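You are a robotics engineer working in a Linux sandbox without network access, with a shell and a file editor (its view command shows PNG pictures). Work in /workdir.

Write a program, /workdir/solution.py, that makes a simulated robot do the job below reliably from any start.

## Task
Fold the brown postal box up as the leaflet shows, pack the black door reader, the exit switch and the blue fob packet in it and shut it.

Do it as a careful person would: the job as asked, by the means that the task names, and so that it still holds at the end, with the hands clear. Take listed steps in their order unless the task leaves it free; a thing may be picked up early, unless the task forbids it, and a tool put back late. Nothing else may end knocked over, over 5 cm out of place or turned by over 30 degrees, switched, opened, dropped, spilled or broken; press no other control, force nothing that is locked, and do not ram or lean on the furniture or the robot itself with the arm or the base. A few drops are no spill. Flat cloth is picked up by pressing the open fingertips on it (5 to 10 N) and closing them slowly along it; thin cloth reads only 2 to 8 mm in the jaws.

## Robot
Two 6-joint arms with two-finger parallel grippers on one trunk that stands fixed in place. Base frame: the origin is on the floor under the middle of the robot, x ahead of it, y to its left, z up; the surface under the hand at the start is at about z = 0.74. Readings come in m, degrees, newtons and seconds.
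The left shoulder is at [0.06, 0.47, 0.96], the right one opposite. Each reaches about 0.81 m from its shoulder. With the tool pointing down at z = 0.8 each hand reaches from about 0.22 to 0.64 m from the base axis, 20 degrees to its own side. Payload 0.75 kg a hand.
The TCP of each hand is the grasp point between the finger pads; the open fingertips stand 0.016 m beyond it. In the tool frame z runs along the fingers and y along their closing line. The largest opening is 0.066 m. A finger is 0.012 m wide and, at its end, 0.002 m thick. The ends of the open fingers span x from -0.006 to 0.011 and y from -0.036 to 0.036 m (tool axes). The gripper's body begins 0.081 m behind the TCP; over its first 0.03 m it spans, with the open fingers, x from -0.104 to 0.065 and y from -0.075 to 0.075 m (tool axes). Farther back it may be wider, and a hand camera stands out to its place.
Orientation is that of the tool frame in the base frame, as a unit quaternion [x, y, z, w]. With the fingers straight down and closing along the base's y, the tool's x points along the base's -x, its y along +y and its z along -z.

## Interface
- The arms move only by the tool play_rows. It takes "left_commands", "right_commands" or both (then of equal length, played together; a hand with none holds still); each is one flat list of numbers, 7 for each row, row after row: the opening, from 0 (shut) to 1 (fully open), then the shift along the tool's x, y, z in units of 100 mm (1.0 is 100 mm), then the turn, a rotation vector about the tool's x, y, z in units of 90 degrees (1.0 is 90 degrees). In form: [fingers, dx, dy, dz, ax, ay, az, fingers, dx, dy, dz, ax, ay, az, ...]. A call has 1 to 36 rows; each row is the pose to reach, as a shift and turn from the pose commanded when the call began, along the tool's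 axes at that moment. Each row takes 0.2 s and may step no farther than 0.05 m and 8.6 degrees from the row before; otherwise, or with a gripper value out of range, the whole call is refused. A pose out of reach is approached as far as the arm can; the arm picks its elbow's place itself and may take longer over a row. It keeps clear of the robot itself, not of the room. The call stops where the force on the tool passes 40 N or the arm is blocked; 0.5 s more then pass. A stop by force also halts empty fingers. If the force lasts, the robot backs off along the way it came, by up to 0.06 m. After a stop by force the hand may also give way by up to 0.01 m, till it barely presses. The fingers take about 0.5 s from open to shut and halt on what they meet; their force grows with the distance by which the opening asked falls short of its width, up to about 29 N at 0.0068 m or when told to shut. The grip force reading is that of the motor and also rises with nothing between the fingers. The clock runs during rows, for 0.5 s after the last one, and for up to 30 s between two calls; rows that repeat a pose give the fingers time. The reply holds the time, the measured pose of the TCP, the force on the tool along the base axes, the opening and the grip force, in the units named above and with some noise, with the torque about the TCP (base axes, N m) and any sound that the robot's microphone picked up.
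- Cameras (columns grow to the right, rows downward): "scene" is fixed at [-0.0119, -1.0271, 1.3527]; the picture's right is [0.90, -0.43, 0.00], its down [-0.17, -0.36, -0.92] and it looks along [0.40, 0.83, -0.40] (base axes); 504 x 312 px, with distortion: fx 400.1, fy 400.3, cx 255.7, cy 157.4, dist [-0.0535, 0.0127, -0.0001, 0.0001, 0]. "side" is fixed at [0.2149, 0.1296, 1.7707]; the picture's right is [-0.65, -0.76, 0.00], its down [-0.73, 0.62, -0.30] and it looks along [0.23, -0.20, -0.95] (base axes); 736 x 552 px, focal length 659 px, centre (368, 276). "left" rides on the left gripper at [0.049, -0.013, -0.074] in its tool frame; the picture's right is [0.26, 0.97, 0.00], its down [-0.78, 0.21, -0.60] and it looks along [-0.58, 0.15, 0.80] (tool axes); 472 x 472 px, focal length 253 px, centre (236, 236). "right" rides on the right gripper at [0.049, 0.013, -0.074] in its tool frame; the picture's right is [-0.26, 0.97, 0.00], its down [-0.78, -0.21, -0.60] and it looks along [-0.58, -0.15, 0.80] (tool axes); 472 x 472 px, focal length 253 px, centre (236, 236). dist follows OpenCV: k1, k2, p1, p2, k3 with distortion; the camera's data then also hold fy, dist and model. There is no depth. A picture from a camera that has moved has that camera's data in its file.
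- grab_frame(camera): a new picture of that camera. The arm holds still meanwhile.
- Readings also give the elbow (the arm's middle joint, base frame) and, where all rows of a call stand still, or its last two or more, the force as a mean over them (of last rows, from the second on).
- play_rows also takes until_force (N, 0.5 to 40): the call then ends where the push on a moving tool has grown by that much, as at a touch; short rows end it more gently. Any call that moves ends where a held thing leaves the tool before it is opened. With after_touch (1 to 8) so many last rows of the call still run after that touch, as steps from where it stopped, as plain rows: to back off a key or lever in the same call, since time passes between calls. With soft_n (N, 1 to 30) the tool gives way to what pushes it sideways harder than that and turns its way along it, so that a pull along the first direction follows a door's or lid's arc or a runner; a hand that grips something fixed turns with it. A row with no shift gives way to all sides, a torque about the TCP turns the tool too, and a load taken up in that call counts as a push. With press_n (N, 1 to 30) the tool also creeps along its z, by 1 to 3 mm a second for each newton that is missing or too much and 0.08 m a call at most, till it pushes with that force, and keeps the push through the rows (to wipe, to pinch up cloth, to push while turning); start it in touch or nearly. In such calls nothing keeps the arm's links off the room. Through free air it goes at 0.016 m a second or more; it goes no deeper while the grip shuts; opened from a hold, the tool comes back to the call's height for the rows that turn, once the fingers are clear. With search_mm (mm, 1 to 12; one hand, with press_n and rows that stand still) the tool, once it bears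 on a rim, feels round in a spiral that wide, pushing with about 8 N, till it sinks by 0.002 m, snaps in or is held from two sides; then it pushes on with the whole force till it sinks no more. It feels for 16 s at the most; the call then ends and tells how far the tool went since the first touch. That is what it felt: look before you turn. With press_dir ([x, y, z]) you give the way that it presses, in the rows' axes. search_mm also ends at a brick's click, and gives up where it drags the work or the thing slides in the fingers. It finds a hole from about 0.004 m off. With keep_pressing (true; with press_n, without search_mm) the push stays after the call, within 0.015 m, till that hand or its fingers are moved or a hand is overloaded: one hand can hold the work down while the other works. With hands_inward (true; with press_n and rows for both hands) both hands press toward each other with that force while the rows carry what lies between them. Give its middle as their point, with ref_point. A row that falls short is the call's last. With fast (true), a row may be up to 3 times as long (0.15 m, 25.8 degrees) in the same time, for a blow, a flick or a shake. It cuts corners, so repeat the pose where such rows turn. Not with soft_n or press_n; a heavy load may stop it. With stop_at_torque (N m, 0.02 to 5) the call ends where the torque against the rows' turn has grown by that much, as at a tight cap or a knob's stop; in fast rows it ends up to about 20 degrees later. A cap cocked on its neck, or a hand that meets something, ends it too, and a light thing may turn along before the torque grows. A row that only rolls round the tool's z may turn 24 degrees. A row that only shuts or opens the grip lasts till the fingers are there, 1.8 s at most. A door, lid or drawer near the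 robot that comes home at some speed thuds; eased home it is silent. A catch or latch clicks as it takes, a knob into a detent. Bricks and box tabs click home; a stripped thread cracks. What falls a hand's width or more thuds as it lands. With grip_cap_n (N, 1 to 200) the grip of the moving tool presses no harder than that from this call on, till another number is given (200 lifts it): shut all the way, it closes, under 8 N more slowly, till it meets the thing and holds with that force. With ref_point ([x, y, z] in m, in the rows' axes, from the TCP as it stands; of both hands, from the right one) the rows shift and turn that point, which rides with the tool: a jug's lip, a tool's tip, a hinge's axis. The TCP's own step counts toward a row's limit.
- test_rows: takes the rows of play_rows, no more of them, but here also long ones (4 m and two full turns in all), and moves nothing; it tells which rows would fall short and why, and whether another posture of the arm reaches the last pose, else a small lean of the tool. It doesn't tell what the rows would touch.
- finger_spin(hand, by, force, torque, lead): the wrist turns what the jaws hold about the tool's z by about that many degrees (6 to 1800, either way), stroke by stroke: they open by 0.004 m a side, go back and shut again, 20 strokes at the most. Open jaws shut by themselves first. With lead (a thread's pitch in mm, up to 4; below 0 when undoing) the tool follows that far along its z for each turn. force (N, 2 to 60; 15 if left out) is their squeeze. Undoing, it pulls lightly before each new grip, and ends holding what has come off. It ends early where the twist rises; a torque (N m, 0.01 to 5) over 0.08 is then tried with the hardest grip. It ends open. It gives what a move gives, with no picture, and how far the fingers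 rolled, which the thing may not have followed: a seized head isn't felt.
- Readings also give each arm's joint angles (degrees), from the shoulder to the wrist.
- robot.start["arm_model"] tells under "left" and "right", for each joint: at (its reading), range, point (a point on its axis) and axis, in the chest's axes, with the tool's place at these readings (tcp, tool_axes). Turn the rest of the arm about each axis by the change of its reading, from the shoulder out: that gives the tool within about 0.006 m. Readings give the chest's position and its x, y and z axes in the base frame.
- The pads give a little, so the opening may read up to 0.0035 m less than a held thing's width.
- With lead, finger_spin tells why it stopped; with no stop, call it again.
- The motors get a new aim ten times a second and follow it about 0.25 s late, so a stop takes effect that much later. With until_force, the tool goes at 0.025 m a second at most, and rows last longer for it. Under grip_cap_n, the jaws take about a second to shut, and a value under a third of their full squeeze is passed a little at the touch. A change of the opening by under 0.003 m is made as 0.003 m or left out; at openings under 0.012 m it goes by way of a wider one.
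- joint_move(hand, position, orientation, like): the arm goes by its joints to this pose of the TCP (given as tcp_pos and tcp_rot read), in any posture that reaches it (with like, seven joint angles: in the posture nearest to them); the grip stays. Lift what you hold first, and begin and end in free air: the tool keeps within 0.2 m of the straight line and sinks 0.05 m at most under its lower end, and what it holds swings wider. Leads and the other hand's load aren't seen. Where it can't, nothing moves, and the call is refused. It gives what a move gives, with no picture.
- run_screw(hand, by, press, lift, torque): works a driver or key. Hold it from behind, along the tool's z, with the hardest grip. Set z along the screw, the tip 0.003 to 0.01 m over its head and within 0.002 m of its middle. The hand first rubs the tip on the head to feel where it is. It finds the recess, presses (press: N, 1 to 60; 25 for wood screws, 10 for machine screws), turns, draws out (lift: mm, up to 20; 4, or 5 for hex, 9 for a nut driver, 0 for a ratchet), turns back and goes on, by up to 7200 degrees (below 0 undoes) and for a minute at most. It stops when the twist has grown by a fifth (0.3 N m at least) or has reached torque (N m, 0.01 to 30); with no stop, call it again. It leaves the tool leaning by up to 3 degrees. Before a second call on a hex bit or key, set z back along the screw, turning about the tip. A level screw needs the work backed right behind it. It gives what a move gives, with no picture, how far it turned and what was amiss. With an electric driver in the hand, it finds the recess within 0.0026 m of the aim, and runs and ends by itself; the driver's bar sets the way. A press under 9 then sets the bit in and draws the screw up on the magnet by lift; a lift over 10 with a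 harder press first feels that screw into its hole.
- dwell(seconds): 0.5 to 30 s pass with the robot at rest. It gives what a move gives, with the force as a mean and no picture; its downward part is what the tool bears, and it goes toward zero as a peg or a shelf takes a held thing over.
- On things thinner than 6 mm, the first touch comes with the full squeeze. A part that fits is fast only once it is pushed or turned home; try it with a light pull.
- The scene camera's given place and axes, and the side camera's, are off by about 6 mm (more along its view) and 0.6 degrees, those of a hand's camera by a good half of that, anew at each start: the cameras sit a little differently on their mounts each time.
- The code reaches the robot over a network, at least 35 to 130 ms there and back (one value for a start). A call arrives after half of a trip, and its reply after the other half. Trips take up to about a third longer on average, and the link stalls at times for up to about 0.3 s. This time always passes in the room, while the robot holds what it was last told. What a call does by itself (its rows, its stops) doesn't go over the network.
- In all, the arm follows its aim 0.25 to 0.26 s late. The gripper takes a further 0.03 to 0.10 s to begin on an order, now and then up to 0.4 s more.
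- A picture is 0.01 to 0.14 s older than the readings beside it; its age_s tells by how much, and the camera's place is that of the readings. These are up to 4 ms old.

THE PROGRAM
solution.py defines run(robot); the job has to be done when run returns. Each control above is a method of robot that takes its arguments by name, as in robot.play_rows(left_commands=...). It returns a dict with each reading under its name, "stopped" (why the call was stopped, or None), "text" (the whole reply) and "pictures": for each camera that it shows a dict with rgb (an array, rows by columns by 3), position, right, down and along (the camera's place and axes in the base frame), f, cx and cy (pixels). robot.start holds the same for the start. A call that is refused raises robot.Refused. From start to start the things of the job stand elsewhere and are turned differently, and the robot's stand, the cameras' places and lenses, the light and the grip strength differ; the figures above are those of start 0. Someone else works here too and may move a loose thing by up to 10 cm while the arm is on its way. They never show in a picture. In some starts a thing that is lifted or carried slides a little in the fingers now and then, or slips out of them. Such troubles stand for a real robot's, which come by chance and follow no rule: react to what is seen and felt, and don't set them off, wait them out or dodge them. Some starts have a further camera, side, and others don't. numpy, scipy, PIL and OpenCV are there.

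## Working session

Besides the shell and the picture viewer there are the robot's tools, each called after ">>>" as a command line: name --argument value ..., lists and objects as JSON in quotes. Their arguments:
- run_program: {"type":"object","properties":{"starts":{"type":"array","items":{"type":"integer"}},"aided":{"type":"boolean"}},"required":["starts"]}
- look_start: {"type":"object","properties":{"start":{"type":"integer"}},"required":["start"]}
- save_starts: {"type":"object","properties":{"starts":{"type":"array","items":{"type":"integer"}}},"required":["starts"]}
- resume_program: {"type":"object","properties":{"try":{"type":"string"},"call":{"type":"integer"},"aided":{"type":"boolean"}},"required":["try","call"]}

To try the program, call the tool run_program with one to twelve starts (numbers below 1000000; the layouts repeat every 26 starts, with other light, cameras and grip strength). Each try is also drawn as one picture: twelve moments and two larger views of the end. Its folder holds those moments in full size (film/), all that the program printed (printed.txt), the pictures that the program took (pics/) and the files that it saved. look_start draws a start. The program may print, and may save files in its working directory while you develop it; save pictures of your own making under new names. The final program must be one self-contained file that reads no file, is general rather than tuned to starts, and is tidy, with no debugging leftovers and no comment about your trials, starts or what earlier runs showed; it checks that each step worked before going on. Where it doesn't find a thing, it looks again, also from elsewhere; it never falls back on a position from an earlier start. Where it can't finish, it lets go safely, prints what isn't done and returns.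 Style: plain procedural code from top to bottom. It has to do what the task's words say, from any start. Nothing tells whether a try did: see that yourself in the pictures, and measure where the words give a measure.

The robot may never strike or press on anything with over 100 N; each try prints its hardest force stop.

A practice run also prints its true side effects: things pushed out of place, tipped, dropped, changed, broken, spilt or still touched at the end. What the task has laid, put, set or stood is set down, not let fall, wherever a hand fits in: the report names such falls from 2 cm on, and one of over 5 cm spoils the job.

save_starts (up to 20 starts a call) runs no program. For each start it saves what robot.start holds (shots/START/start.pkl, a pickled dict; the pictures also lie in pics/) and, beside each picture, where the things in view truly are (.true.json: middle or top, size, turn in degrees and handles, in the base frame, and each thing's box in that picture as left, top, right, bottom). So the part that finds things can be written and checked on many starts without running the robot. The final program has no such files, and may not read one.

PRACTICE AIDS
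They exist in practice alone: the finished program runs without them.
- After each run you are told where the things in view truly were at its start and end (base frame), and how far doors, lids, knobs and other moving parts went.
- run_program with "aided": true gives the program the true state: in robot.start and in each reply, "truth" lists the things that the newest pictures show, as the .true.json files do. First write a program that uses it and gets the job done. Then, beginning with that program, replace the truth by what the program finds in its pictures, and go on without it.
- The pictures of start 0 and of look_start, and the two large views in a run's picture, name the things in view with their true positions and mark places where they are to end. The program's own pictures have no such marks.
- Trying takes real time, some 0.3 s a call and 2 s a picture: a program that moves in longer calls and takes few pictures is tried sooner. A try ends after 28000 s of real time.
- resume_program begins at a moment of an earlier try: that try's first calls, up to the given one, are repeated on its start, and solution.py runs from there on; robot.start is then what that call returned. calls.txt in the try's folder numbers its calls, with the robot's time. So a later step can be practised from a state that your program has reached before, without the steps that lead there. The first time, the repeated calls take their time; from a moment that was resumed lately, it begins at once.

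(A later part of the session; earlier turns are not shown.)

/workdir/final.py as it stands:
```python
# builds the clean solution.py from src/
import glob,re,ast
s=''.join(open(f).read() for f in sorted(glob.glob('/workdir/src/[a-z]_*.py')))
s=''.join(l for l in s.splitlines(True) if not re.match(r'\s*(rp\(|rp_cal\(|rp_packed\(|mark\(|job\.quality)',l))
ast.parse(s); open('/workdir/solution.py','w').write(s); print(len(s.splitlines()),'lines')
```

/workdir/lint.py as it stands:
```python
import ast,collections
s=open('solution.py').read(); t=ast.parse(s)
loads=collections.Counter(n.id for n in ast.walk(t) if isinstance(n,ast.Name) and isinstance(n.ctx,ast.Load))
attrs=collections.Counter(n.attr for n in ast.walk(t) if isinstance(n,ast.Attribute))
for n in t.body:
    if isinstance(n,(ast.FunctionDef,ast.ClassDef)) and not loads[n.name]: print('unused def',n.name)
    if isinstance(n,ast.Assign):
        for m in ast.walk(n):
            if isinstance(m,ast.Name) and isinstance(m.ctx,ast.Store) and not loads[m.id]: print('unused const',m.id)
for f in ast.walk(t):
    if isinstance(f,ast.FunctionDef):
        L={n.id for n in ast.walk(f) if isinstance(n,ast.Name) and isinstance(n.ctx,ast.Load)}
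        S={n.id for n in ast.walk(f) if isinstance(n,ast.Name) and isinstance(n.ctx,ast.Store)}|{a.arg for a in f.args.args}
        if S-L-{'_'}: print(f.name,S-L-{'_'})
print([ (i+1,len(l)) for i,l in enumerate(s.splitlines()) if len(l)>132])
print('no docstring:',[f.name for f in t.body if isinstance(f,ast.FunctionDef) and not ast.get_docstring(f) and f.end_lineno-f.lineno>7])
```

```bash
cd /workdir && cat src/d_see.py src/e_box.py src/f_find.py
```

```text
# ---------------------------------------------------------------- pictures

TABLE_GREEN = np.array([0.79, 1.0, 0.8], np.float32)


def shot_of(picture, hand):
    """A hand camera's picture, white-balanced on the table and NaN on the hands, with what tells where it was taken."""
    arm, rgb = arms[hand], picture['rgb'].astype(np.float32)
    some = rgb[::3, ::3].reshape(-1, 3)
    red, green, blue = (some[some.max(1) < 240] * arm.gain).T
    table = (green > 1.1 * red) & (green > 1.05 * blue) & (green > 0.5) & (green < 1.5 * red)
    if table.sum() > 1000:
        arm.gain = arm.gain * TABLE_GREEN / np.median([red[table], green[table], blue[table]], 1)
    rgb = cv2.GaussianBlur(np.where(rgb > 245, (rgb * arm.gain).max(2, keepdims=True), rgb * arm.gain), (0, 0), 0.7)
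    given = frame(picture['position'], squared_up(np.transpose([picture['right'], picture['down'], picture['along']])))
    shot = SimpleNamespace(rgb=rgb, light=rgb.max(2), hand=hand, f=picture['f'], centre=np.array([picture['cx'], picture['cy']]),
                           q=arm.q.copy(), width=arm.width, on_tool=inv(forward(arm, arm.q)[0]) @ given)
    back = inv(camera_of(shot))
    hands = [(back @ T, body) for name, each in arms.items() for T, body in hand_solids(each, name != hand)]
    shot.rgb[cv2.dilate(silhouette(shot, hands, 1), np.ones((13, 13))) > 0] = np.nan
    return shot


def look(hand):
    return shot_of(job.robot.grab_frame(camera=hand)['pictures'][hand], hand)


def camera_of(shot):
    arm = arms[shot.hand]
    return forward(arm, shot.q + arm.offsets)[0] @ shot.on_tool @ nudge(arm.mount)


def pixels(shot, points):
    """Pixel places of points given in the camera's axes."""
    return shot.centre + shot.f * points[..., :2] / np.maximum(points[..., 2:], 1e-3)


def sample(image, places):
    """The image's values at these pixel places; NaN outside it."""
    flat = np.clip(places - 0.5, -9, 9999).astype(np.float32).reshape(-1, 2)
    grid = np.vstack([flat, np.zeros((-len(flat) % 512 + 512, 2), np.float32)]).reshape(-1, 512, 2)
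    values = cv2.remap(image, grid[..., 0], grid[..., 1], cv2.INTER_LINEAR, borderValue=np.nan)
    return values.ravel()[:len(flat)].reshape(places.shape[:-1])


def warmth(shot):
    """About 0.27 on card, under 0.1 on grey things and 0 on the table."""
    red, blue = shot.rgb[..., 0], shot.rgb[..., 2]
    return (red - blue) / (red + blue + 0.1)


# ---------------------------------------------------------------- fitting solids to pictures

def solid(corners, edges, spacing=4):
    """A convex solid (mm): its corners, and points along its edges, each with a neighbour on the same edge."""
    corners, pairs = np.array(corners, float), []
    for a, b in corners[np.array(edges)]:
        length = np.linalg.norm(b - a)
        for s in np.linspace(2.5, length - 2.5, int(length / spacing) * (length > 10)):
            pairs.append([a + (b - a) * s / length, a + (b - a) * (s + 1) / length])
    return SimpleNamespace(corners=corners * MM, points=np.array(pairs) * MM)


def slab(outline, thickness):
    n = len(outline)
    edges = [(i + k, (i + 1) % n + k) for i in range(n) for k in (0, n)] + [(i, i + n) for i in range(n)]
    return solid([(x, y, z) for z in (0, thickness) for x, y in outline], edges)


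def silhouette(shot, solids, scale):
    """A mask of the (pose in the camera's axes, solid) pairs, at this scale of the picture."""
    mask = np.zeros((np.array(shot.rgb.shape[:2]) * scale).astype(int), np.float32)
    for T, body in solids:
        corners = apply(T, body.corners)
        ahead, behind = corners[corners[:, 2] > 0.02], corners[corners[:, 2] <= 0.02]
        if len(ahead):
            share = (ahead[:, None, 2:] - 0.02) / (ahead[:, None, 2:] - behind[:, 2:])
            corners = np.vstack([ahead, *(ahead[:, None] + share * (behind - ahead[:, None]))])
            hull = cv2.convexHull(((pixels(shot, corners) * scale - 0.5) * 16).astype(np.int32))
            cv2.fillConvexPoly(mask, hull, 1, shift=4)
    return mask


def edge_pixels(shot, solids):
    return pixels(shot, np.vstack([apply(T, body.points) for T, body in solids]))


def outline_of(shot, solids, reach):
    """Which edge points lie on the silhouette's rim, with their pixel places and outward normals."""
    mask, pairs = silhouette(shot, solids, 2), edge_pixels(shot, solids)
    at, normal = pairs[:, 0], unit((pairs[:, 1] - pairs[:, 0])[:, ::-1] * [1, -1] + 1e-9)
    normal *= np.where(sample(mask, 2 * (at + 1.5 * normal)) < 0.5, 1, -1)[:, None]
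    covered = [sample(mask, 2 * (at + d * normal)) for d in (-1.5, 0.9, 2 + reach / 2, 2 + reach)]
    rim = np.flatnonzero((covered[0] > 0.5) & (covered[1] < 0.5) & ~(covered[2] > 0.5) & ~(covered[3] > 0.5))
    return rim, at[rim], normal[rim]


def find_steps(image, at, normal, reach):
    """Along each normal, the offset at which the image falls most, and by how much."""
    steps = np.arange(-reach - 1.5, reach + 1.6, 0.5)
    values = sample(image, at[:, None] + steps[None, :, None] * normal[:, None])
    fall, steps = np.nan_to_num(values[:, :-4] - values[:, 4:]), steps[2:-2]
    best = 1 + np.argmax((fall * (1 - 0.3 * np.abs(steps) / reach))[:, 1:-1], 1)
    a, b, c = (fall[np.arange(len(best)), best + k] for k in (-1, 0, 1))
    offset = steps[best] + 0.5 * np.clip(0.5 * (a - c) / np.minimum(a - 2 * b + c, -1e-9), -1, 1)
    return offset, np.where((a > 0) & (c > 0), b, 0)


def fit_edges(views, values, spread, reaches, least):
    """Moves the solids' rims onto the steps in the pictures. A view is (shot, image, solids for the values).
    Gives the values, their information matrix and the number of edge points that fit."""
    first, spread = values, np.array(spread, float)
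    for reach in reaches:
        rates, offsets, scale = [], [], 0.5 + reach / 8
        for shot, image, solids_at in views:
            rim, at, normal = outline_of(shot, solids_at(values), reach)
            offset, strength = find_steps(image, at, normal, reach)
            moved = [edge_pixels(shot, solids_at(values + step))[rim, 0] for step in np.diag(spread) / 100]
            rates.append(100 * ((moved - at) * normal).sum(2).T[strength > least] / scale)
            offsets.append(offset[strength > least] / scale)
        J, offset, step = np.vstack(rates), np.concatenate(offsets), np.zeros(len(values))
        for share in (4, 2, 1.5, 1, 1, 1):
            weight = 1 / (1 + ((offset - J @ step) / share) ** 2) ** 2
            information = (J.T * weight) @ J
            step = np.linalg.solve(information + np.eye(len(values)), (J.T * weight) @ offset + (first - values) / spread)
        values = values + step * spread
    return values, information / np.outer(spread, spread), int((weight > 0.3).sum())


def fit_area(views, values, scans):
    """Moves the solids so that they cover the most of the pictures' likeness, one value at a time.
    A scan is (which value, the changes to try, the cost of a unit of change)."""
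    small = [cv2.resize(np.nan_to_num(image), None, fx=0.5, fy=0.5, interpolation=cv2.INTER_AREA) for _, image, _ in views]
    for index, changes, cost in scans:
        trials = values + np.outer(changes, np.eye(len(values))[index])
        scores = [sum((silhouette(shot, solids_at(trial), 0.5) * image).sum()
                      for (shot, _, solids_at), image in zip(views, small)) for trial in trials]
        values = trials[np.argmax(scores - cost * np.abs(changes))]
    return values


def place_scans(*steps):
    """Scans for x, y and turn, from coarse to fine steps (mm)."""
    return [(i, np.arange(-3, 4) * step * MM * (5 if i == 2 else 1), 1) for step in steps for i in range(3)]


# ---------------------------------------------------------------- the box (mm on the flat blank)
# The box's frame lies under the middle of its base, with the front wall toward +y and the lid toward -y.

X, Y, Z = np.eye(3)


def both_halves(half):
    return half + [(-x, y) for x, y in half[::-1]]


PANELS = {  # panel: parent, middle of its crease, direction in which it reaches out, outline
    'base': (None, (0, 0), Z, both_halves([(91.5, 81.5), (91.5, -81.5)])),
    'front wall': ('base', (0, 81.5), Y, both_halves([(92.5, 129), (92.5, 81.5)])),
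    'wall top': ('front wall', (0, 129), Y, both_halves([(88.5, 136), (88.5, 129)])),
    'inner wall': ('wall top', (0, 136), Y, both_halves([(35, 186), (65, 186), (67, 183), (86, 183), (88.5, 136)])),
    'back wall': ('base', (0, -81.5), -Y, both_halves([(91, -81.5), (91, -130)])),
    'lid': ('back wall', (0, -130), -Y, both_halves([(87, -130), (87, -283)])),
    'lid flap': ('lid', (0, -283), -Y, both_halves([(82, -283), (71, -322)]))}
for side, s in (('far', 1), ('near', -1)):
    for name, parent, middle, out, outline in (
            ('side', 'base', (91.5, 0), s * X, [(91.5, 78.5), (139.5, 78.5), (139.5, -78.5), (91.5, -78.5)]),
            ('front ear', side + ' side', (116.5, 78.5), Y,
             [(94.4, 78.5), (94.4, 138.5), (127, 138.5), (138, 118), (138, 78.5)]),
            ('back ear', side + ' side', (116.5, -78.5), -Y,
             [(94.4, -78.5), (94.4, -133.5), (127, -133.5), (138, -113), (138, -78.5)]),
            ('wing', 'lid', (87, -208), s * X,
             [(87, -135), (98, -139), (110, -150), (120, -165), (127.5, -180), (127.5, -260.5), (87, -275)])):
        PANELS[f'{side} {name}'] = (parent, (s * middle[0], middle[1]), out, [(s * x, y) for x, y in outline])
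SLABS = {panel: slab(outline, 3) for panel, (_, _, _, outline) in PANELS.items()}


def folded(angles):
    """For each panel, what takes its points from the flat blank to where these fold angles (degrees) put them."""
    poses = {None: np.eye(4)}
    for panel, (parent, middle, out, _) in PANELS.items():
        poses[panel] = poses[parent] @ hinge(np.array([*middle, 1.5]) * MM, cross(out, Z), np.radians(angles.get(panel, 0)))
    return poses


def box_solids(T, angles):
    poses = folded(angles)
    return [(T @ poses[panel], body) for panel, body in SLABS.items()]


def standing(x, y, yaw, z=TABLE):
    return frame([x, y, z], turn([0, 0, yaw]))


def place_of(T):
    return np.array([T[0, 3], T[1, 3], np.arctan2(T[1, 0], T[0, 0])])


# ---------------------------------------------------------------- finding the hands, the box and the goods

def finger(mirror, length):
    tips = np.array([[8.1, 0.8, 18.4], [-1.9, 0.45, 17.4]])
    ridges = np.array([[0.21, 0.42, -1], [-0.35, 0.09, -1], [0.21, 0.09, -1], [-0.35, 0.42, -1]])
    corners = np.vstack([tips, np.vstack([tips, tips]) + length * ridges])
    return solid(corners * [1, mirror, 1], [(0, 1), (0, 2), (1, 3)], 1.5)


TIPS, FINGERS = ({mirror: finger(mirror, length) for mirror in (1, -1)} for length in (25, 75))
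PALM = slab(both_halves([(100, 75), (100, -75)]), -220)


def hand_solids(arm, whole):
    fingers = [(arm.pose @ frame([0, mirror * arm.width / 2, 0]), body) for mirror, body in FINGERS.items()]
    return fingers + [(arm.pose @ frame([-0.015, 0, -0.05]), PALM)] * whole


def sight_fingers(shot):
    """Where the camera sits on the tool, by the open fingertips in its picture."""
    def solids_at(mount):
        return [(inv(shot.on_tool @ nudge(mount)) @ frame([0, mirror * shot.width / 2, 0]), body) for mirror, body in TIPS.items()]

    view = shot, -np.minimum(shot.light, 1.1), solids_at
    return fit_edges([view], arms[shot.hand].mount, [0.004, 0.004, 0.008] + [0.007] * 3, (20, 12, 6, 3, 2), 0.15)


def sight_blank(shot, reaches):
    """Where the camera stands in the flat blank's frame."""
    camera = inv(job.box) @ camera_of(shot)
    view = shot, shot.rgb[..., 0] - shot.rgb[..., 2], lambda twist: box_solids(inv(camera @ nudge(twist)), {})
    twist, information, count = fit_edges([view], np.zeros(6), np.repeat([0.001, 0.004], 3) * reaches[0], reaches, 0.1)
    return camera @ nudge(twist), information, count


def root_of(information, noise):
    """Square root of an information matrix after this much more noise."""
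    blurred = np.linalg.solve(np.eye(6) + information @ np.diag(np.repeat(noise, 3) ** 2), information)
    values, vectors = np.linalg.eigh((blurred + blurred.T) / 2)
    return (vectors * np.sqrt(np.maximum(values, 0))).T


def fit_arms(sights, mounts):
    """Fits the joints' zero errors, the hand cameras' mounts and the blank's place to all sights of it."""
    spread = np.tile([0.02, 0.015, 0.015, 0.04, 0.04, 0.05] + [0.003, 0.003, 0.006] + [0.005] * 3, 2)

    def errors(values):
        job.box = standing(*values[24:])
        for arm, part in zip(arms.values(), values[:24].reshape(2, 12)):
            arm.offsets, arm.mount = part[:6], part[6:]
        parts = [root @ twist_of(inv(job.box @ camera) @ camera_of(shot)) for shot, camera, root in sights]
        parts += [root @ (arms[hand].mount - mount) for hand, mount, root in mounts]
        return np.concatenate([values[:24] / spread, *parts])

    values = np.concatenate([np.r_[arm.offsets, arm.mount] for arm in arms.values()] + [place_of(job.box)])
    for _ in range(6):
        error = errors(values)
        J = np.transpose([(errors(values + step) - error) / 1e-6 for step in 1e-6 * np.eye(27)])
        weight = np.r_[np.ones(24), 1 / (1 + (error[24:] / max(3, 3 * np.median(np.abs(error[24:])))) ** 2)]
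        values = values - np.linalg.solve((J.T * weight) @ J + np.eye(27), (J.T * weight) @ error)
    error = errors(values)
    take_readings(job.reply)
    for arm in arms.values():
        arm.aim = forward(arm, arm.aim_q + arm.offsets)[0]
    return np.sqrt(np.mean(error[24:] ** 2))


def card_likeness(shot):
    likeness = np.clip((warmth(shot) - 0.18) / 0.05, -1, 1)
    return cv2.dilate(np.nan_to_num(likeness, nan=-1), np.ones((3, 3))) + 0 * likeness


def fit_box(shots, expected, steps, guess=()):
    """Fits the box's place and fold angles to pictures; panels with an expected angle are sought at any angle.
    Gives the place, the angles and the share of the outline that agrees with the pictures."""
    angles = {**job.angles, **dict(guess), **expected}
    panels = [panel for panel in PANELS if panel in expected or abs(angles.get(panel, 0)) > 4]

    def views(image_of):
        return [(shot, image_of(shot), lambda values, back=inv(camera_of(shot)): box_solids(
            back @ standing(*values[:3]), {**angles, **dict(zip(panels, values[3:]))})) for shot in shots]

    values = np.r_[place_of(job.box), [angles[panel] for panel in panels]]
    swings = [(3 + panels.index(panel), np.arange(-70 if 'ear' in panel else 0, 161, 5) - angle, 1)
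              for panel, angle in expected.items()]
    values[:3] = fit_area(views(card_likeness), values, swings + place_scans(*steps))[:3]
    values = fit_area(views(card_likeness), values, swings + place_scans(2))
    spread = [0.003, 0.003, 0.02] + [3 if panel in expected else 0.4 for panel in panels]
    values = fit_edges(views(warmth), values, spread, (6, 4, 3, 2), 0.05)[0]
    falls = []
    for shot, image, solids_at in views(warmth):
        _, at, normal = outline_of(shot, solids_at(values), 4)
        falls += list(sample(image, at - 4 * normal) - sample(image, at + 4 * normal))
    seen, right = np.isfinite(falls).sum(), (np.array(falls) > 0.08).sum()
    job.quality = right, right / max(seen, 1)
    return standing(*values[:3]), {**angles, **dict(zip(panels, values[3:]))}, right / max(seen, 56)


GOODS = {'door reader': (90, 44, 18), 'exit switch': (70, 44, 18), 'fob packet': (70, 45, 17)}
GRID = 2 * MM


def from_above(shot, image, middle, reach):
    """The image laid on the level plane through a point, this far round it, and the places of its cells."""
    steps = np.arange(-reach, reach, GRID)
    cells = middle + np.stack(np.broadcast_arrays(steps[:, None], steps, 0), -1)
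    return sample(image, pixels(shot, apply(inv(camera_of(shot)), cells))), cells


def learn_colour_cast(picture, hand):
    """Sets a camera's white balance by the least red part of the tabletop, which is the bare table."""
    shot, middle = shot_of(picture, hand), np.array([0.48, 0.28 if hand == 'left' else -0.28, TABLE])
    colours = np.array([from_above(shot, shot.rgb[..., k].copy(), middle, 0.26)[0].ravel() for k in range(3)])
    colours = colours[:, colours.min(0) > 0.1]
    order = np.argsort(colours[0] / colours[1])
    arms[hand].gain = arms[hand].gain * TABLE_GREEN / np.median(colours[:, order[:len(order) // 3]], 1)


def ramp(values, zero, one):
    return np.clip((values - zero) / (one - zero), 0, 1)


def closed(image, size):
    """The image with its lows filled in where they are at most this many cells wide."""
    return cv2.morphologyEx(np.nan_to_num(image), cv2.MORPH_CLOSE, np.ones((size + 1, size + 1))) + 0 * image


def marks_of(name, yaw, red, green, blue):
    """What tells one of the goods at this turn: (feature, weight, where round its middle, the feature's value where unseen)."""
    (length, width, _), back = GOODS[name], turn([0, 0, -yaw])[:2, :2]
    u, v = np.tensordot(back, np.mgrid[-33:34, -33:34] * GRID / MM, 1)
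    out, tint = np.maximum(np.abs(u) - length / 2, np.abs(v) - width / 2), (red - green) / (red + green + 0.1)
    if name == 'exit switch':
        button, steel = np.hypot(u - 13, v), ramp(np.abs(tint - 0.025), 0.1, 0.075)
        ink = ramp(green / (closed(green, 4) + 0.01), 0.96, 0.8)
        along, across = np.abs(np.tensordot(back, np.gradient(np.log(red + 0.1)), 1))
        rim = ramp(np.abs(out), 3, 0)
        return [(ramp(tint, -0.04, -0.18), 0.7, ramp(button, 13, 10), 0.3),
                (1 - steel, -0.7, ramp(button, 13, 16) * ramp(out, -1, -4), 0.3),
                (ink * steel, 0.35, ramp(np.abs(u + 18), 13, 10) * ramp(np.abs(v), 6, 2), 0),
                (ink, -0.5, ramp(np.abs(v), 6, 9) * ramp(out, -3, -6) * (u < 0), 0),
                (ramp(across - 2 * along, 0, 0.06), 0.35, rim * (np.abs(u) < length / 2 - 3), 0.2),
                (ramp(along - 2 * across, 0, 0.06), 0.2, rim * (np.abs(v) < width / 2 - 3), 0.2)]
    if name == 'door reader':
        grey = ramp(np.abs(tint - 0.01), 0.075, 0.05)
        colour = closed(grey * ramp(green, 0.85, 0.45), 6)
        face = closed(colour, 22) * closed(grey * ramp(green, 1.15, 0.9), 6)
    else:
        face = colour = closed(ramp((blue - red) / (blue + red + 0.1), 0.1, 0.25), 6)
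    return [(face, 1, ramp(out, 1, -2) * ramp(out, -12, -8), 0.3), (colour, -1.25, ramp(out, 0, 6) * ramp(out, 12, 10), 0.3)]


def find_good(shot, name, near, within):
    """The pose of one of the goods if it lies at the height of a point and this near to it, else None."""
    face = near + Z * GOODS[name][2] * MM * (1 if name == 'exit switch' else 0.75)
    planes, (cells, *_) = zip(*(from_above(shot, shot.rgb[..., k].copy(), face, within + 0.06) for k in range(3)))
    yaws = np.radians(np.arange(0, 360 if name == 'exit switch' else 180, 6))
    scores = [sum(weight * cv2.filter2D(np.nan_to_num(feature, nan=unseen).astype(np.float32), -1, where / where.sum())
                  for feature, weight, where, unseen in marks_of(name, yaw, *planes)) for yaw in yaws]
    scores = np.array(scores) * (np.abs(cells - face).max(2) < within)
    best = np.unravel_index(scores.argmax(), scores.shape)
    job.quality = scores[best], cells[best[1:]]
    if scores[best] < 0.5:
        return None
    weights = np.maximum(scores - scores[best] + 0.04, 0) * (np.linalg.norm(cells - cells[best[1:]], axis=2) < 0.02)
    x, y, _ = np.tensordot(weights.sum(0), cells) / weights.sum()
    return standing(x, y, np.angle(weights.sum((1, 2)) @ np.exp(2j * yaws)) / 2, near[2])
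```

```bash
cd /workdir && python3 final.py && python3 lint.py; grep -n "truth\|open(\|dev\b\|rp(\|mark(" solution.py; cp solution.py old/solution_clean_v1.py; cat sm.sh en.sh go.sh x3.py
```

```text
1452 lines
unused const _
unused const _
unused const _
[(1090, 134)]
no docstring: []
888:        under = turn(cross(Z, out) * np.radians(np.interp(angle, [30, 80], [tilt, 0])))
889:        depth = np.interp(angle, [5, 30], [9, max(9, length / 5)])
892:        push = axes @ (Z * np.interp(angle, [15, 90], [100, 200]) / length - out * np.interp(angle, [30, 70], [shove, 0]))
#!/bin/bash
# sm.sh RUN : short summary of each try
for d in runs/$1_*; do echo "== $d $(grep MARK $d/out.txt | tail -1)"; grep -E 'AGAIN|STOP|PRINT|DISAGREES|Error|Trouble|JUMP|ASTRAY' $d/out.txt | cut -c1-${2:-150} | head -${3:-14}; done
#!/bin/bash
# en.sh RUN : final angles of each try, from the log
python3 - $1 <<'PY'
import pickle,sys,glob
for d in sorted(glob.glob(f'/workdir/runs/{sys.argv[1]}_*')):
    A={}
    for k,a,r in pickle.load(open(d+'/log.pkl','rb')):
        if k!='note':
            for t in r.get('truth',[]):
                if 'now' in t: A[''.join(w[0] for w in t['name'].split()[3:])]=t['now']
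    print(d[-12:],*[f'{k}={v:.0f}' for k,v in sorted(A.items()) if abs(v-90)>1.4])
PY
#!/bin/bash
# go.sh exp.py [run mark]
./build.sh $1 $2 $3; date
_tf=tuck_flap_in
def bad(height):
    move(right=backstop(8)); move(right=[backstop(0), way(push=job.box[:3, :3] @ Y * 1.5)], step=0.004)
    move(left=[tuck(84,80,push=(-2,-2)),tuck(77,74,push=(-2,-2)),tuck(78,58,push=(-2,-2)),tuck(88,58,push=(0,-2))],step=0.004)
    rp('bad', 'left', 'back wall', 'lid', 'near wing', 'far wing', 'lid flap')
    move(right=way(push=[0,0,0]))
def main(robot):
    global tuck_flap_in
    tuck_flap_in=bad
    say('first',attempt(shut_box))
    tuck_flap_in=_tf
    steps_from(10)
    say('third',attempt(shut_box))
```

>>> run_program --starts '[211,212,213,214,215,216,217,218,219,220,221,222]' --aided false

```text
start 211: the program ran to its end; ended at 1114 s after 539 calls; force stops 2, the hardest at 44 N; side effects: none; picture: runs/081_start211/film.png
truly, at the start (base frame, m): brown postal box middle [0.45, 0.05, 0.741], turned -180.0 degrees; black door reader middle [0.522, -0.401, 0.757], turned -90.0 degrees; brown postal box inside top [0.45, 0.048, 0.743], turned -180.0 degrees; exit switch middle [0.437, -0.401, 0.757], turned -90.0 degrees; blue fob packet middle [0.354, -0.4, 0.756], turned -90.0 degrees; order board middle [0.432, -0.401, 0.744], turned -90.0 degrees; brown postal box right side middle [0.334, 0.05, 0.741], turned to 0.0 degrees (shut 90.0, open 0.0); brown postal box lid flap middle [0.45, -0.253, 0.741], turned to 0.0 degrees (shut 90.0, open 0.0); brown postal box right back ear middle [0.335, -0.056, 0.741], turned to 0.0 degrees (shut 90.0, open 0.0); brown postal box right front ear middle [0.334, 0.157, 0.741], turned to -0.0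 degrees (shut 90.0, open 0.0); brown postal box back wall middle [0.45, -0.056, 0.741], turned to -0.0 degrees (shut 90.0, open 0.0); brown postal box front wall middle [0.45, 0.155, 0.741], turned to -0.0 degrees (shut 90.0, open 0.0); brown postal box wall top middle [0.45, 0.183, 0.741], turned to -0.0 degrees (shut 90.0, open 0.0); brown postal box right lid wing middle [0.345, -0.16, 0.741], turned to 0.0 degrees (shut 90.0, open 0.0); brown postal box inner wall middle [0.45, 0.21, 0.741], turned to 0.0 degrees (shut 90.0, open 0.0); brown postal box left side middle [0.566, 0.05, 0.741], turned to 0.0 degrees (shut 90.0, open 0.0)
truly, at the end (base frame, m): brown postal box middle [0.381, 0.054, 0.741], turned 179.0 degrees; black door reader middle [0.38, 0.007, 0.752], turned 179.0 degrees; brown postal box inside top [0.381, 0.053, 0.743], turned 179.0 degrees; exit switch middle [0.409, 0.08, 0.752], turned -91.0 degrees; blue fob packet middle [0.346, 0.08, 0.751], turned -91.0 degrees; order board middle [0.433, -0.4, 0.744], turned -90.0 degrees; brown postal box wall top middle [0.382, 0.133, 0.789], turned to 91.2 degrees (shut 90.0, open 0.0); brown postal box right front ear middle [0.32, 0.134, 0.766], turned to 89.6 degrees (shut 90.0, open 0.0); brown postal box front wall middle [0.382, 0.136, 0.766], turned to 89.4 degrees (shut 90.0, open 0.0); brown postal box inner wall middle [0.382, 0.129, 0.766], turned to 87.9 degrees (shut 90.0, open 0.0); brown postal box lid flap middle [0.382, 0.125, 0.77], turned to 87.1 degrees (shut 90.0, open 0.0); brown postal box left front ear middle [0.444, 0.132, 0.765], turned to 89.6 degrees (shut 90.0, open 0.0); brown postal box lid middle [0.381, 0.047, 0.79], turned to 92.5 degrees (shut 90.0, open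 0.0); brown postal box right lid wing middle [0.294, 0.052, 0.771], turned to 90.7 degrees (shut 90.0, open 0.0); brown postal box right side middle [0.289, 0.056, 0.766], turned to 90.0 degrees (shut 90.0, open 0.0); brown postal box back wall middle [0.379, -0.028, 0.766], turned to 87.3 degrees (shut 90.0, open 0.0)
truly, parts that move: brown postal box right side turns from 90 (shut) to 0 (open) degrees: 0 at the start, 0 to 157.6 on the way, 90 at the end; brown postal box lid flap turns from 90 (shut) to 0 (open) degrees: 0 at the start, 0 to 127.5 on the way, 87.1 at the end; brown postal box right back ear turns from 90 (shut) to 0 (open) degrees: 0 at the start, -68.3 to 153 on the way, 89.4 at the end; brown postal box right front ear turns from 90 (shut) to 0 (open) degrees: -0 at the start, -68.3 to 155 on the way, 89.6 at the end; brown postal box back wall turns from 90 (shut) to 0 (open) degrees: -0 at the start, -0.6 to 90.5 on the way, 87.3 at the end; brown postal box front wall turns from 90 (shut) to 0 (open) degrees: -0 at the start, -0.1 to 90.6 on the way, 89.4 at the end; brown postal box wall top turns from 90 (shut) to 0 (open) degrees: -0 at the start, -1.2 to 97.1 on the way, 91.2 at the end; brown postal box right lid wing turns from 90 (shut) to 0 (open) degrees: 0 at the start, 0 to 159.1 on the way, 90.7 at the end
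The box is folded, packed and shut.

start 212: the program ran to its end; ended at 1216 s after 588 calls; force stops 0; side effects: none; picture: runs/081_start212/film.png
truly, at the start (base frame, m): brown postal box middle [0.35, 0.1, 0.741], turned -180.0 degrees; black door reader middle [0.435, -0.419, 0.757], turned -109.0 degrees; brown postal box inside top [0.35, 0.098, 0.743], turned -180.0 degrees; exit switch middle [0.355, -0.392, 0.757], turned -109.0 degrees; blue fob packet middle [0.276, -0.365, 0.756], turned -109.0 degrees; brown postal box back wall middle [0.35, -0.006, 0.741], turned to -0.0 degrees (shut 90.0, open 0.0); brown postal box left back ear middle [0.465, -0.006, 0.741], turned to 0.0 degrees (shut 90.0, open 0.0); brown postal box lid middle [0.35, -0.107, 0.741], turned to 0.0 degrees (shut 90.0, open 0.0); brown postal box right back ear middle [0.235, -0.006, 0.741], turned to 0.0 degrees (shut 90.0, open 0.0); brown postal box left side middle [0.466, 0.1, 0.741], turned to 0.0 degrees (shut 90.0, open 0.0); brown postal box right side middle [0.234, 0.1, 0.741], turned to 0.0 degrees (shut 90.0, open 0.0); brown postal box left lid wing middle [0.455, -0.11, 0.741], turned to 0.0 degrees (shut 90.0, open 0.0); brown postal box right lid wing middle [0.245, -0.11, 0.741], turned to 0.0 degrees (shut 90.0, open 0.0); brown postal box front wall middle [0.35, 0.205, 0.741], turned to -0.0 degrees (shut 90.0, open 0.0); order board middle [0.35, -0.39, 0.744], turned -109.0 degrees; brown postal box lid flap middle [0.35, -0.203, 0.741], turned to 0.0 degrees (shut 90.0, open 0.0)
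truly, at the end (base frame, m): brown postal box middle [0.383, 0.064, 0.741], turned 178.0 degrees; black door reader middle [0.386, 0.018, 0.752], turned 178.0 degrees; brown postal box inside top [0.383, 0.062, 0.743], turned 178.0 degrees; exit switch middle [0.416, 0.084, 0.752], turned -93.0 degrees; blue fob packet middle [0.351, 0.09, 0.751], turned -92.0 degrees; order board middle [0.35, -0.39, 0.744], turned -109.0 degrees; brown postal box wall top middle [0.385, 0.143, 0.789], turned to 90.6 degrees (shut 90.0, open 0.0); brown postal box right front ear middle [0.323, 0.145, 0.766], turned to 89.6 degrees (shut 90.0, open 0.0); brown postal box front wall middle [0.385, 0.146, 0.766], turned to 89.4 degrees (shut 90.0, open 0.0); brown postal box lid flap middle [0.385, 0.134, 0.773], turned to 87.8 degrees (shut 90.0, open 0.0); brown postal box inner wall middle [0.385, 0.139, 0.766], turned to 88.6 degrees (shut 90.0, open 0.0); brown postal box left front ear middle [0.448, 0.14, 0.766], turned to 89.6 degrees (shut 90.0, open 0.0); brown postal box lid middle [0.382, 0.057, 0.791], turned to 91.6 degrees (shut 90.0, open 0.0); brown postal box right lid wing middle [0.296, 0.063, 0.772], turned to 91.1 degrees (shut 90.0, open 0.0); brown postal box right side middle [0.291, 0.067, 0.766], turned to 90.0 degrees (shut 90.0, open 0.0); brown postal box back wall middle [0.38, -0.019, 0.766], turned to 87.3 degrees (shut 90.0, open 0.0)
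truly, parts that move: brown postal box back wall turns from 90 (shut) to 0 (open) degrees: -0 at the start, -1.1 to 90.5 on the way, 87.3 at the end; brown postal box left back ear turns from 90 (shut) to 0 (open) degrees: 0 at the start, -72.1 to 154.6 on the way, 90.1 at the end; brown postal box lid turns from 90 (shut) to 0 (open) degrees: 0 at the start, -1.1 to 91.6 on the way, 91.6 at the end; brown postal box right back ear turns from 90 (shut) to 0 (open) degrees: 0 at the start, -69.1 to 156.2 on the way, 91.7 at the end; brown postal box left side turns from 90 (shut) to 0 (open) degrees: 0 at the start, 0 to 158.8 on the way, 90 at the end; brown postal box right side turns from 90 (shut) to 0 (open) degrees: 0 at the start, 0 to 157.9 on the way, 90 at the end; brown postal box left lid wing turns from 90 (shut) to 0 (open) degrees: 0 at the start, 0 to 153.4 on the way, 91.3 at the end; brown postal box right lid wing turns from 90 (shut) to 0 (open) degrees: 0 at the start, 0 to 162.4 on the way, 91.1 at the end
The box is folded, packed and shut.

start 213: the program ran to its end; ended at 1055 s after 523 calls; force stops 0; side effects: none; picture: runs/081_start213/film.png
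truly, at the start (base frame, m): brown postal box middle [0.35, 0.15, 0.741], turned -180.0 degrees; black door reader middle [0.241, -0.305, 0.757], turned 81.0 degrees; brown postal box inside top [0.35, 0.148, 0.743], turned -180.0 degrees; exit switch middle [0.325, -0.318, 0.757], turned 81.0 degrees; blue fob packet middle [0.407, -0.33, 0.756], turned 81.0 degrees; brown postal box back wall middle [0.35, 0.044, 0.741], turned to -0.0 degrees (shut 90.0, open 0.0); brown postal box right back ear middle [0.235, 0.044, 0.741], turned to 0.0 degrees (shut 90.0, open 0.0); brown postal box left back ear middle [0.465, 0.044, 0.741], turned to 0.0 degrees (shut 90.0, open 0.0); order board middle [0.33, -0.318, 0.744], turned 81.0 degrees; brown postal box right side middle [0.234, 0.15, 0.741], turned to 0.0 degrees (shut 90.0, open 0.0); brown postal box left side middle [0.466, 0.15, 0.741], turned to 0.0 degrees (shut 90.0, open 0.0); brown postal box lid middle [0.35, -0.057, 0.741], turned to 0.0 degrees (shut 90.0, open 0.0); brown postal box front wall middle [0.35, 0.255, 0.741], turned to -0.0 degrees (shut 90.0, open 0.0); brown postal box right lid wing middle [0.245, -0.06, 0.741], turned to 0.0 degrees (shut 90.0, open 0.0); brown postal box left lid wing middle [0.455, -0.06, 0.741], turned to 0.0 degrees (shut 90.0, open 0.0); brown postal box lid flap middle [0.35, -0.153, 0.741], turned to 0.0 degrees (shut 90.0, open 0.0)
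truly, at the end (base frame, m): brown postal box middle [0.38, 0.06, 0.741], turned 179.0 degrees; black door reader middle [0.382, 0.016, 0.752], turned -1.0 degrees; brown postal box inside top [0.38, 0.058, 0.743], turned 179.0 degrees; exit switch middle [0.41, 0.083, 0.752], turned 87.0 degrees; blue fob packet middle [0.35, 0.083, 0.751], turned 88.0 degrees; order board middle [0.33, -0.318, 0.744], turned 81.0 degrees; brown postal box wall top middle [0.382, 0.139, 0.789], turned to 90.8 degrees (shut 90.0, open 0.0); brown postal box right front ear middle [0.32, 0.14, 0.766], turned to 89.6 degrees (shut 90.0, open 0.0); brown postal box front wall middle [0.382, 0.142, 0.766], turned to 89.4 degrees (shut 90.0, open 0.0); brown postal box lid flap middle [0.382, 0.13, 0.778], turned to 89.1 degrees (shut 90.0, open 0.0); brown postal box inner wall middle [0.382, 0.135, 0.766], turned to 88.3 degrees (shut 90.0, open 0.0); brown postal box left front ear middle [0.444, 0.137, 0.765], turned to 89.6 degrees (shut 90.0, open 0.0); brown postal box lid middle [0.38, 0.053, 0.793], turned to 89.8 degrees (shut 90.0, open 0.0); brown postal box right lid wing middle [0.293, 0.059, 0.775], turned to 90.9 degrees (shut 90.0, open 0.0); brown postal box right side middle [0.288, 0.063, 0.766], turned to 90.0 degrees (shut 90.0, open 0.0); brown postal box back wall middle [0.378, -0.023, 0.766], turned to 87.1 degrees (shut 90.0, open 0.0)
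truly, parts that move: brown postal box back wall turns from 90 (shut) to 0 (open) degrees: -0 at the start, -0.2 to 90.5 on the way, 87.1 at the end; brown postal box right back ear turns from 90 (shut) to 0 (open) degrees: 0 at the start, -67 to 153.7 on the way, 89.4 at the end; brown postal box left back ear turns from 90 (shut) to 0 (open) degrees: 0 at the start, -71.3 to 153.2 on the way, 89.4 at the end; brown postal box right side turns from 90 (shut) to 0 (open) degrees: 0 at the start, 0 to 157.2 on the way, 90 at the end; brown postal box left side turns from 90 (shut) to 0 (open) degrees: 0 at the start, 0 to 158.7 on the way, 90.1 at the end; brown postal box lid turns from 90 (shut) to 0 (open) degrees: 0 at the start, -0.8 to 89.9 on the way, 89.8 at the end; brown postal box front wall turns from 90 (shut) to 0 (open) degrees: -0 at the start, -0.4 to 90.6 on the way, 89.4 at the end; brown postal box right lid wing turns from 90 (shut) to 0 (open) degrees: 0 at the start, 0 to 161.8 on the way, 90.9 at the end
The box is folded, packed and shut.

start 214: the program ran to its end; ended at 1108 s after 546 calls; force stops 0; side effects: none; picture: runs/081_start214/film.png
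truly, at the start (base frame, m): brown postal box middle [0.45, 0.1, 0.741], turned -180.0 degrees; black door reader middle [0.522, -0.362, 0.757], turned -91.0 degrees; brown postal box inside top [0.45, 0.098, 0.743], turned -180.0 degrees; exit switch middle [0.437, -0.36, 0.757], turned -91.0 degrees; blue fob packet middle [0.354, -0.359, 0.756], turned -91.0 degrees; order board middle [0.432, -0.36, 0.744], turned -91.0 degrees; brown postal box right back ear middle [0.335, -0.006, 0.741], turned to 0.0 degrees (shut 90.0, open 0.0); brown postal box lid flap middle [0.45, -0.203, 0.741], turned to 0.0 degrees (shut 90.0, open 0.0); brown postal box right side middle [0.334, 0.1, 0.741], turned to 0.0 degrees (shut 90.0, open 0.0); brown postal box right lid wing middle [0.345, -0.11, 0.741], turned to 0.0 degrees (shut 90.0, open 0.0); brown postal box back wall middle [0.45, -0.006, 0.741], turned to -0.0 degrees (shut 90.0, open 0.0); brown postal box lid middle [0.45, -0.107, 0.741], turned to 0.0 degrees (shut 90.0, open 0.0); brown postal box right front ear middle [0.334, 0.207, 0.741], turned to -0.0 degrees (shut 90.0, open 0.0); brown postal box front wall middle [0.45, 0.205, 0.741], turned to -0.0 degrees (shut 90.0, open 0.0); brown postal box left lid wing middle [0.555, -0.11, 0.741], turned to 0.0 degrees (shut 90.0, open 0.0); brown postal box wall top middle [0.45, 0.233, 0.741], turned to -0.0 degrees (shut 90.0, open 0.0)
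truly, at the end (base frame, m): brown postal box middle [0.374, 0.055, 0.741], turned 179.0 degrees; black door reader middle [0.376, 0.012, 0.752], turned -180.0 degrees; brown postal box inside top [0.374, 0.053, 0.743], turned 179.0 degrees; exit switch middle [0.403, 0.081, 0.752], turned -91.0 degrees; blue fob packet middle [0.343, 0.079, 0.751], turned -91.0 degrees; order board middle [0.432, -0.36, 0.744], turned -91.0 degrees; brown postal box wall top middle [0.375, 0.133, 0.789], turned to 91.0 degrees (shut 90.0, open 0.0); brown postal box right front ear middle [0.313, 0.134, 0.766], turned to 89.6 degrees (shut 90.0, open 0.0); brown postal box front wall middle [0.375, 0.137, 0.766], turned to 89.4 degrees (shut 90.0, open 0.0); brown postal box lid flap middle [0.375, 0.125, 0.775], turned to 88.5 degrees (shut 90.0, open 0.0); brown postal box inner wall middle [0.375, 0.13, 0.766], turned to 88.2 degrees (shut 90.0, open 0.0); brown postal box left front ear middle [0.437, 0.133, 0.766], turned to 89.6 degrees (shut 90.0, open 0.0); brown postal box lid middle [0.374, 0.048, 0.792], turned to 90.7 degrees (shut 90.0, open 0.0); brown postal box right lid wing middle [0.287, 0.052, 0.774], turned to 90.2 degrees (shut 90.0, open 0.0); brown postal box right side middle [0.283, 0.056, 0.766], turned to 90.0 degrees (shut 90.0, open 0.0); brown postal box back wall middle [0.374, -0.028, 0.766], turned to 87.2 degrees (shut 90.0, open 0.0)
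truly, parts that move: brown postal box right back ear turns from 90 (shut) to 0 (open) degrees: 0 at the start, -73.5 to 153.4 on the way, 89.5 at the end; brown postal box lid flap turns from 90 (shut) to 0 (open) degrees: 0 at the start, 0 to 131.1 on the way, 88.5 at the end; brown postal box right side turns from 90 (shut) to 0 (open) degrees: 0 at the start, 0 to 159.2 on the way, 90 at the end; brown postal box right lid wing turns from 90 (shut) to 0 (open) degrees: 0 at the start, 0 to 158.3 on the way, 90.2 at the end; brown postal box back wall turns from 90 (shut) to 0 (open) degrees: -0 at the start, -0.4 to 90.5 on the way, 87.2 at the end; brown postal box lid turns from 90 (shut) to 0 (open) degrees: 0 at the start, -0.6 to 91 on the way, 90.7 at the end; brown postal box right front ear turns from 90 (shut) to 0 (open) degrees: -0 at the start, -73.6 to 154.5 on the way, 89.6 at the end; brown postal box front wall turns from 90 (shut) to 0 (open) degrees: -0 at the start, -1.1 to 90.6 on the way, 89.4 at the end
The box is folded, packed and shut.

start 215: the program ran to its end; ended at 1042 s after 520 calls; force stops 0; side effects: none; picture: runs/081_start215/film.png
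truly, at the start (base frame, m): brown postal box middle [0.35, 0.1, 0.741], turned -180.0 degrees; black door reader middle [0.453, -0.353, 0.757], turned -92.0 degrees; brown postal box inside top [0.35, 0.098, 0.743], turned -180.0 degrees; exit switch middle [0.368, -0.351, 0.757], turned -92.0 degrees; blue fob packet middle [0.285, -0.348, 0.756], turned -92.0 degrees; brown postal box right back ear middle [0.235, -0.006, 0.741], turned to 0.0 degrees (shut 90.0, open 0.0); brown postal box back wall middle [0.35, -0.006, 0.741], turned to -0.0 degrees (shut 90.0, open 0.0); brown postal box right side middle [0.234, 0.1, 0.741], turned to 0.0 degrees (shut 90.0, open 0.0); brown postal box right lid wing middle [0.245, -0.11, 0.741], turned to 0.0 degrees (shut 90.0, open 0.0); brown postal box lid middle [0.35, -0.107, 0.741], turned to 0.0 degrees (shut 90.0, open 0.0); brown postal box left back ear middle [0.465, -0.006, 0.741], turned to 0.0 degrees (shut 90.0, open 0.0); brown postal box left side middle [0.466, 0.1, 0.741], turned to 0.0 degrees (shut 90.0, open 0.0); brown postal box right front ear middle [0.234, 0.207, 0.741], turned to -0.0 degrees (shut 90.0, open 0.0); brown postal box left lid wing middle [0.455, -0.11, 0.741], turned to 0.0 degrees (shut 90.0, open 0.0); brown postal box front wall middle [0.35, 0.205, 0.741], turned to -0.0 degrees (shut 90.0, open 0.0); order board middle [0.363, -0.351, 0.744], turned -92.0 degrees
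truly, at the end (base frame, m): brown postal box middle [0.374, 0.056, 0.741], turned 179.0 degrees; black door reader middle [0.373, 0.013, 0.752], turned 178.0 degrees; exit switch middle [0.406, 0.08, 0.752], turned -92.0 degrees; blue fob packet middle [0.344, 0.082, 0.751], turned -91.0 degrees; order board middle [0.363, -0.351, 0.744], turned -92.0 degrees; brown postal box wall top middle [0.376, 0.134, 0.79], turned to 90.4 degrees (shut 90.0, open 0.0); brown postal box right front ear middle [0.314, 0.136, 0.766], turned to 89.6 degrees (shut 90.0, open 0.0); brown postal box lid flap middle [0.376, 0.126, 0.779], turned to 89.3 degrees (shut 90.0, open 0.0); brown postal box front wall middle [0.376, 0.137, 0.766], turned to 89.4 degrees (shut 90.0, open 0.0); brown postal box inner wall middle [0.376, 0.13, 0.766], turned to 88.8 degrees (shut 90.0, open 0.0); brown postal box left front ear middle [0.438, 0.132, 0.766], turned to 89.6 degrees (shut 90.0, open 0.0); brown postal box lid middle [0.374, 0.048, 0.794], turned to 89.5 degrees (shut 90.0, open 0.0); brown postal box right lid wing middle [0.287, 0.055, 0.776], turned to 90.3 degrees (shut 90.0, open 0.0); brown postal box right side middle [0.282, 0.058, 0.766], turned to 90.0 degrees (shut 90.0, open 0.0); brown postal box back wall middle [0.372, -0.027, 0.766], turned to 87.1 degrees (shut 90.0, open 0.0); brown postal box right back ear middle [0.307, -0.021, 0.765], turned to 89.6 degrees (shut 90.0, open 0.0)
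truly, parts that move: brown postal box right back ear turns from 90 (shut) to 0 (open) degrees: 0 at the start, -70.9 to 154 on the way, 89.6 at the end; brown postal box back wall turns from 90 (shut) to 0 (open) degrees: -0 at the start, -0.6 to 90.5 on the way, 87.1 at the end; brown postal box right side turns from 90 (shut) to 0 (open) degrees: 0 at the start, 0 to 158.4 on the way, 90 at the end; brown postal box right lid wing turns from 90 (shut) to 0 (open) degrees: 0 at the start, 0 to 160.5 on the way, 90.3 at the end; brown postal box lid turns from 90 (shut) to 0 (open) degrees: 0 at the start, -0.9 to 90.5 on the way, 89.5 at the end; brown postal box left back ear turns from 90 (shut) to 0 (open) degrees: 0 at the start, -75.5 to 151.4 on the way, 89.4 at the end; brown postal box left side turns from 90 (shut) to 0 (open) degrees: 0 at the start, 0 to 159.9 on the way, 90 at the end; brown postal box right front ear turns from 90 (shut) to 0 (open) degrees: -0 at the start, -71 to 151.8 on the way, 89.6 at the end
The box is folded, packed and shut.

start 216: the program ran to its end; ended at 1105 s after 532 calls; force stops 0; side effects: none; picture: runs/081_start216/film.png
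truly, at the start (base frame, m): brown postal box middle [0.35, 0.05, 0.741], turned -180.0 degrees; black door reader middle [0.425, -0.371, 0.757], turned -84.0 degrees; brown postal box inside top [0.35, 0.048, 0.743], turned -180.0 degrees; exit switch middle [0.341, -0.38, 0.757], turned -84.0 degrees; blue fob packet middle [0.258, -0.389, 0.756], turned -84.0 degrees; brown postal box right back ear middle [0.235, -0.056, 0.741], turned to 0.0 degrees (shut 90.0, open 0.0); brown postal box right side middle [0.234, 0.05, 0.741], turned to 0.0 degrees (shut 90.0, open 0.0); brown postal box back wall middle [0.35, -0.056, 0.741], turned to -0.0 degrees (shut 90.0, open 0.0); order board middle [0.336, -0.381, 0.744], turned -84.0 degrees; brown postal box right lid wing middle [0.245, -0.16, 0.741], turned to 0.0 degrees (shut 90.0, open 0.0); brown postal box lid middle [0.35, -0.157, 0.741], turned to 0.0 degrees (shut 90.0, open 0.0); brown postal box right front ear middle [0.234, 0.157, 0.741], turned to -0.0 degrees (shut 90.0, open 0.0); brown postal box front wall middle [0.35, 0.155, 0.741], turned to -0.0 degrees (shut 90.0, open 0.0); brown postal box left back ear middle [0.465, -0.056, 0.741], turned to 0.0 degrees (shut 90.0, open 0.0); brown postal box left side middle [0.466, 0.05, 0.741], turned to 0.0 degrees (shut 90.0, open 0.0); brown postal box wall top middle [0.35, 0.183, 0.741], turned to -0.0 degrees (shut 90.0, open 0.0)
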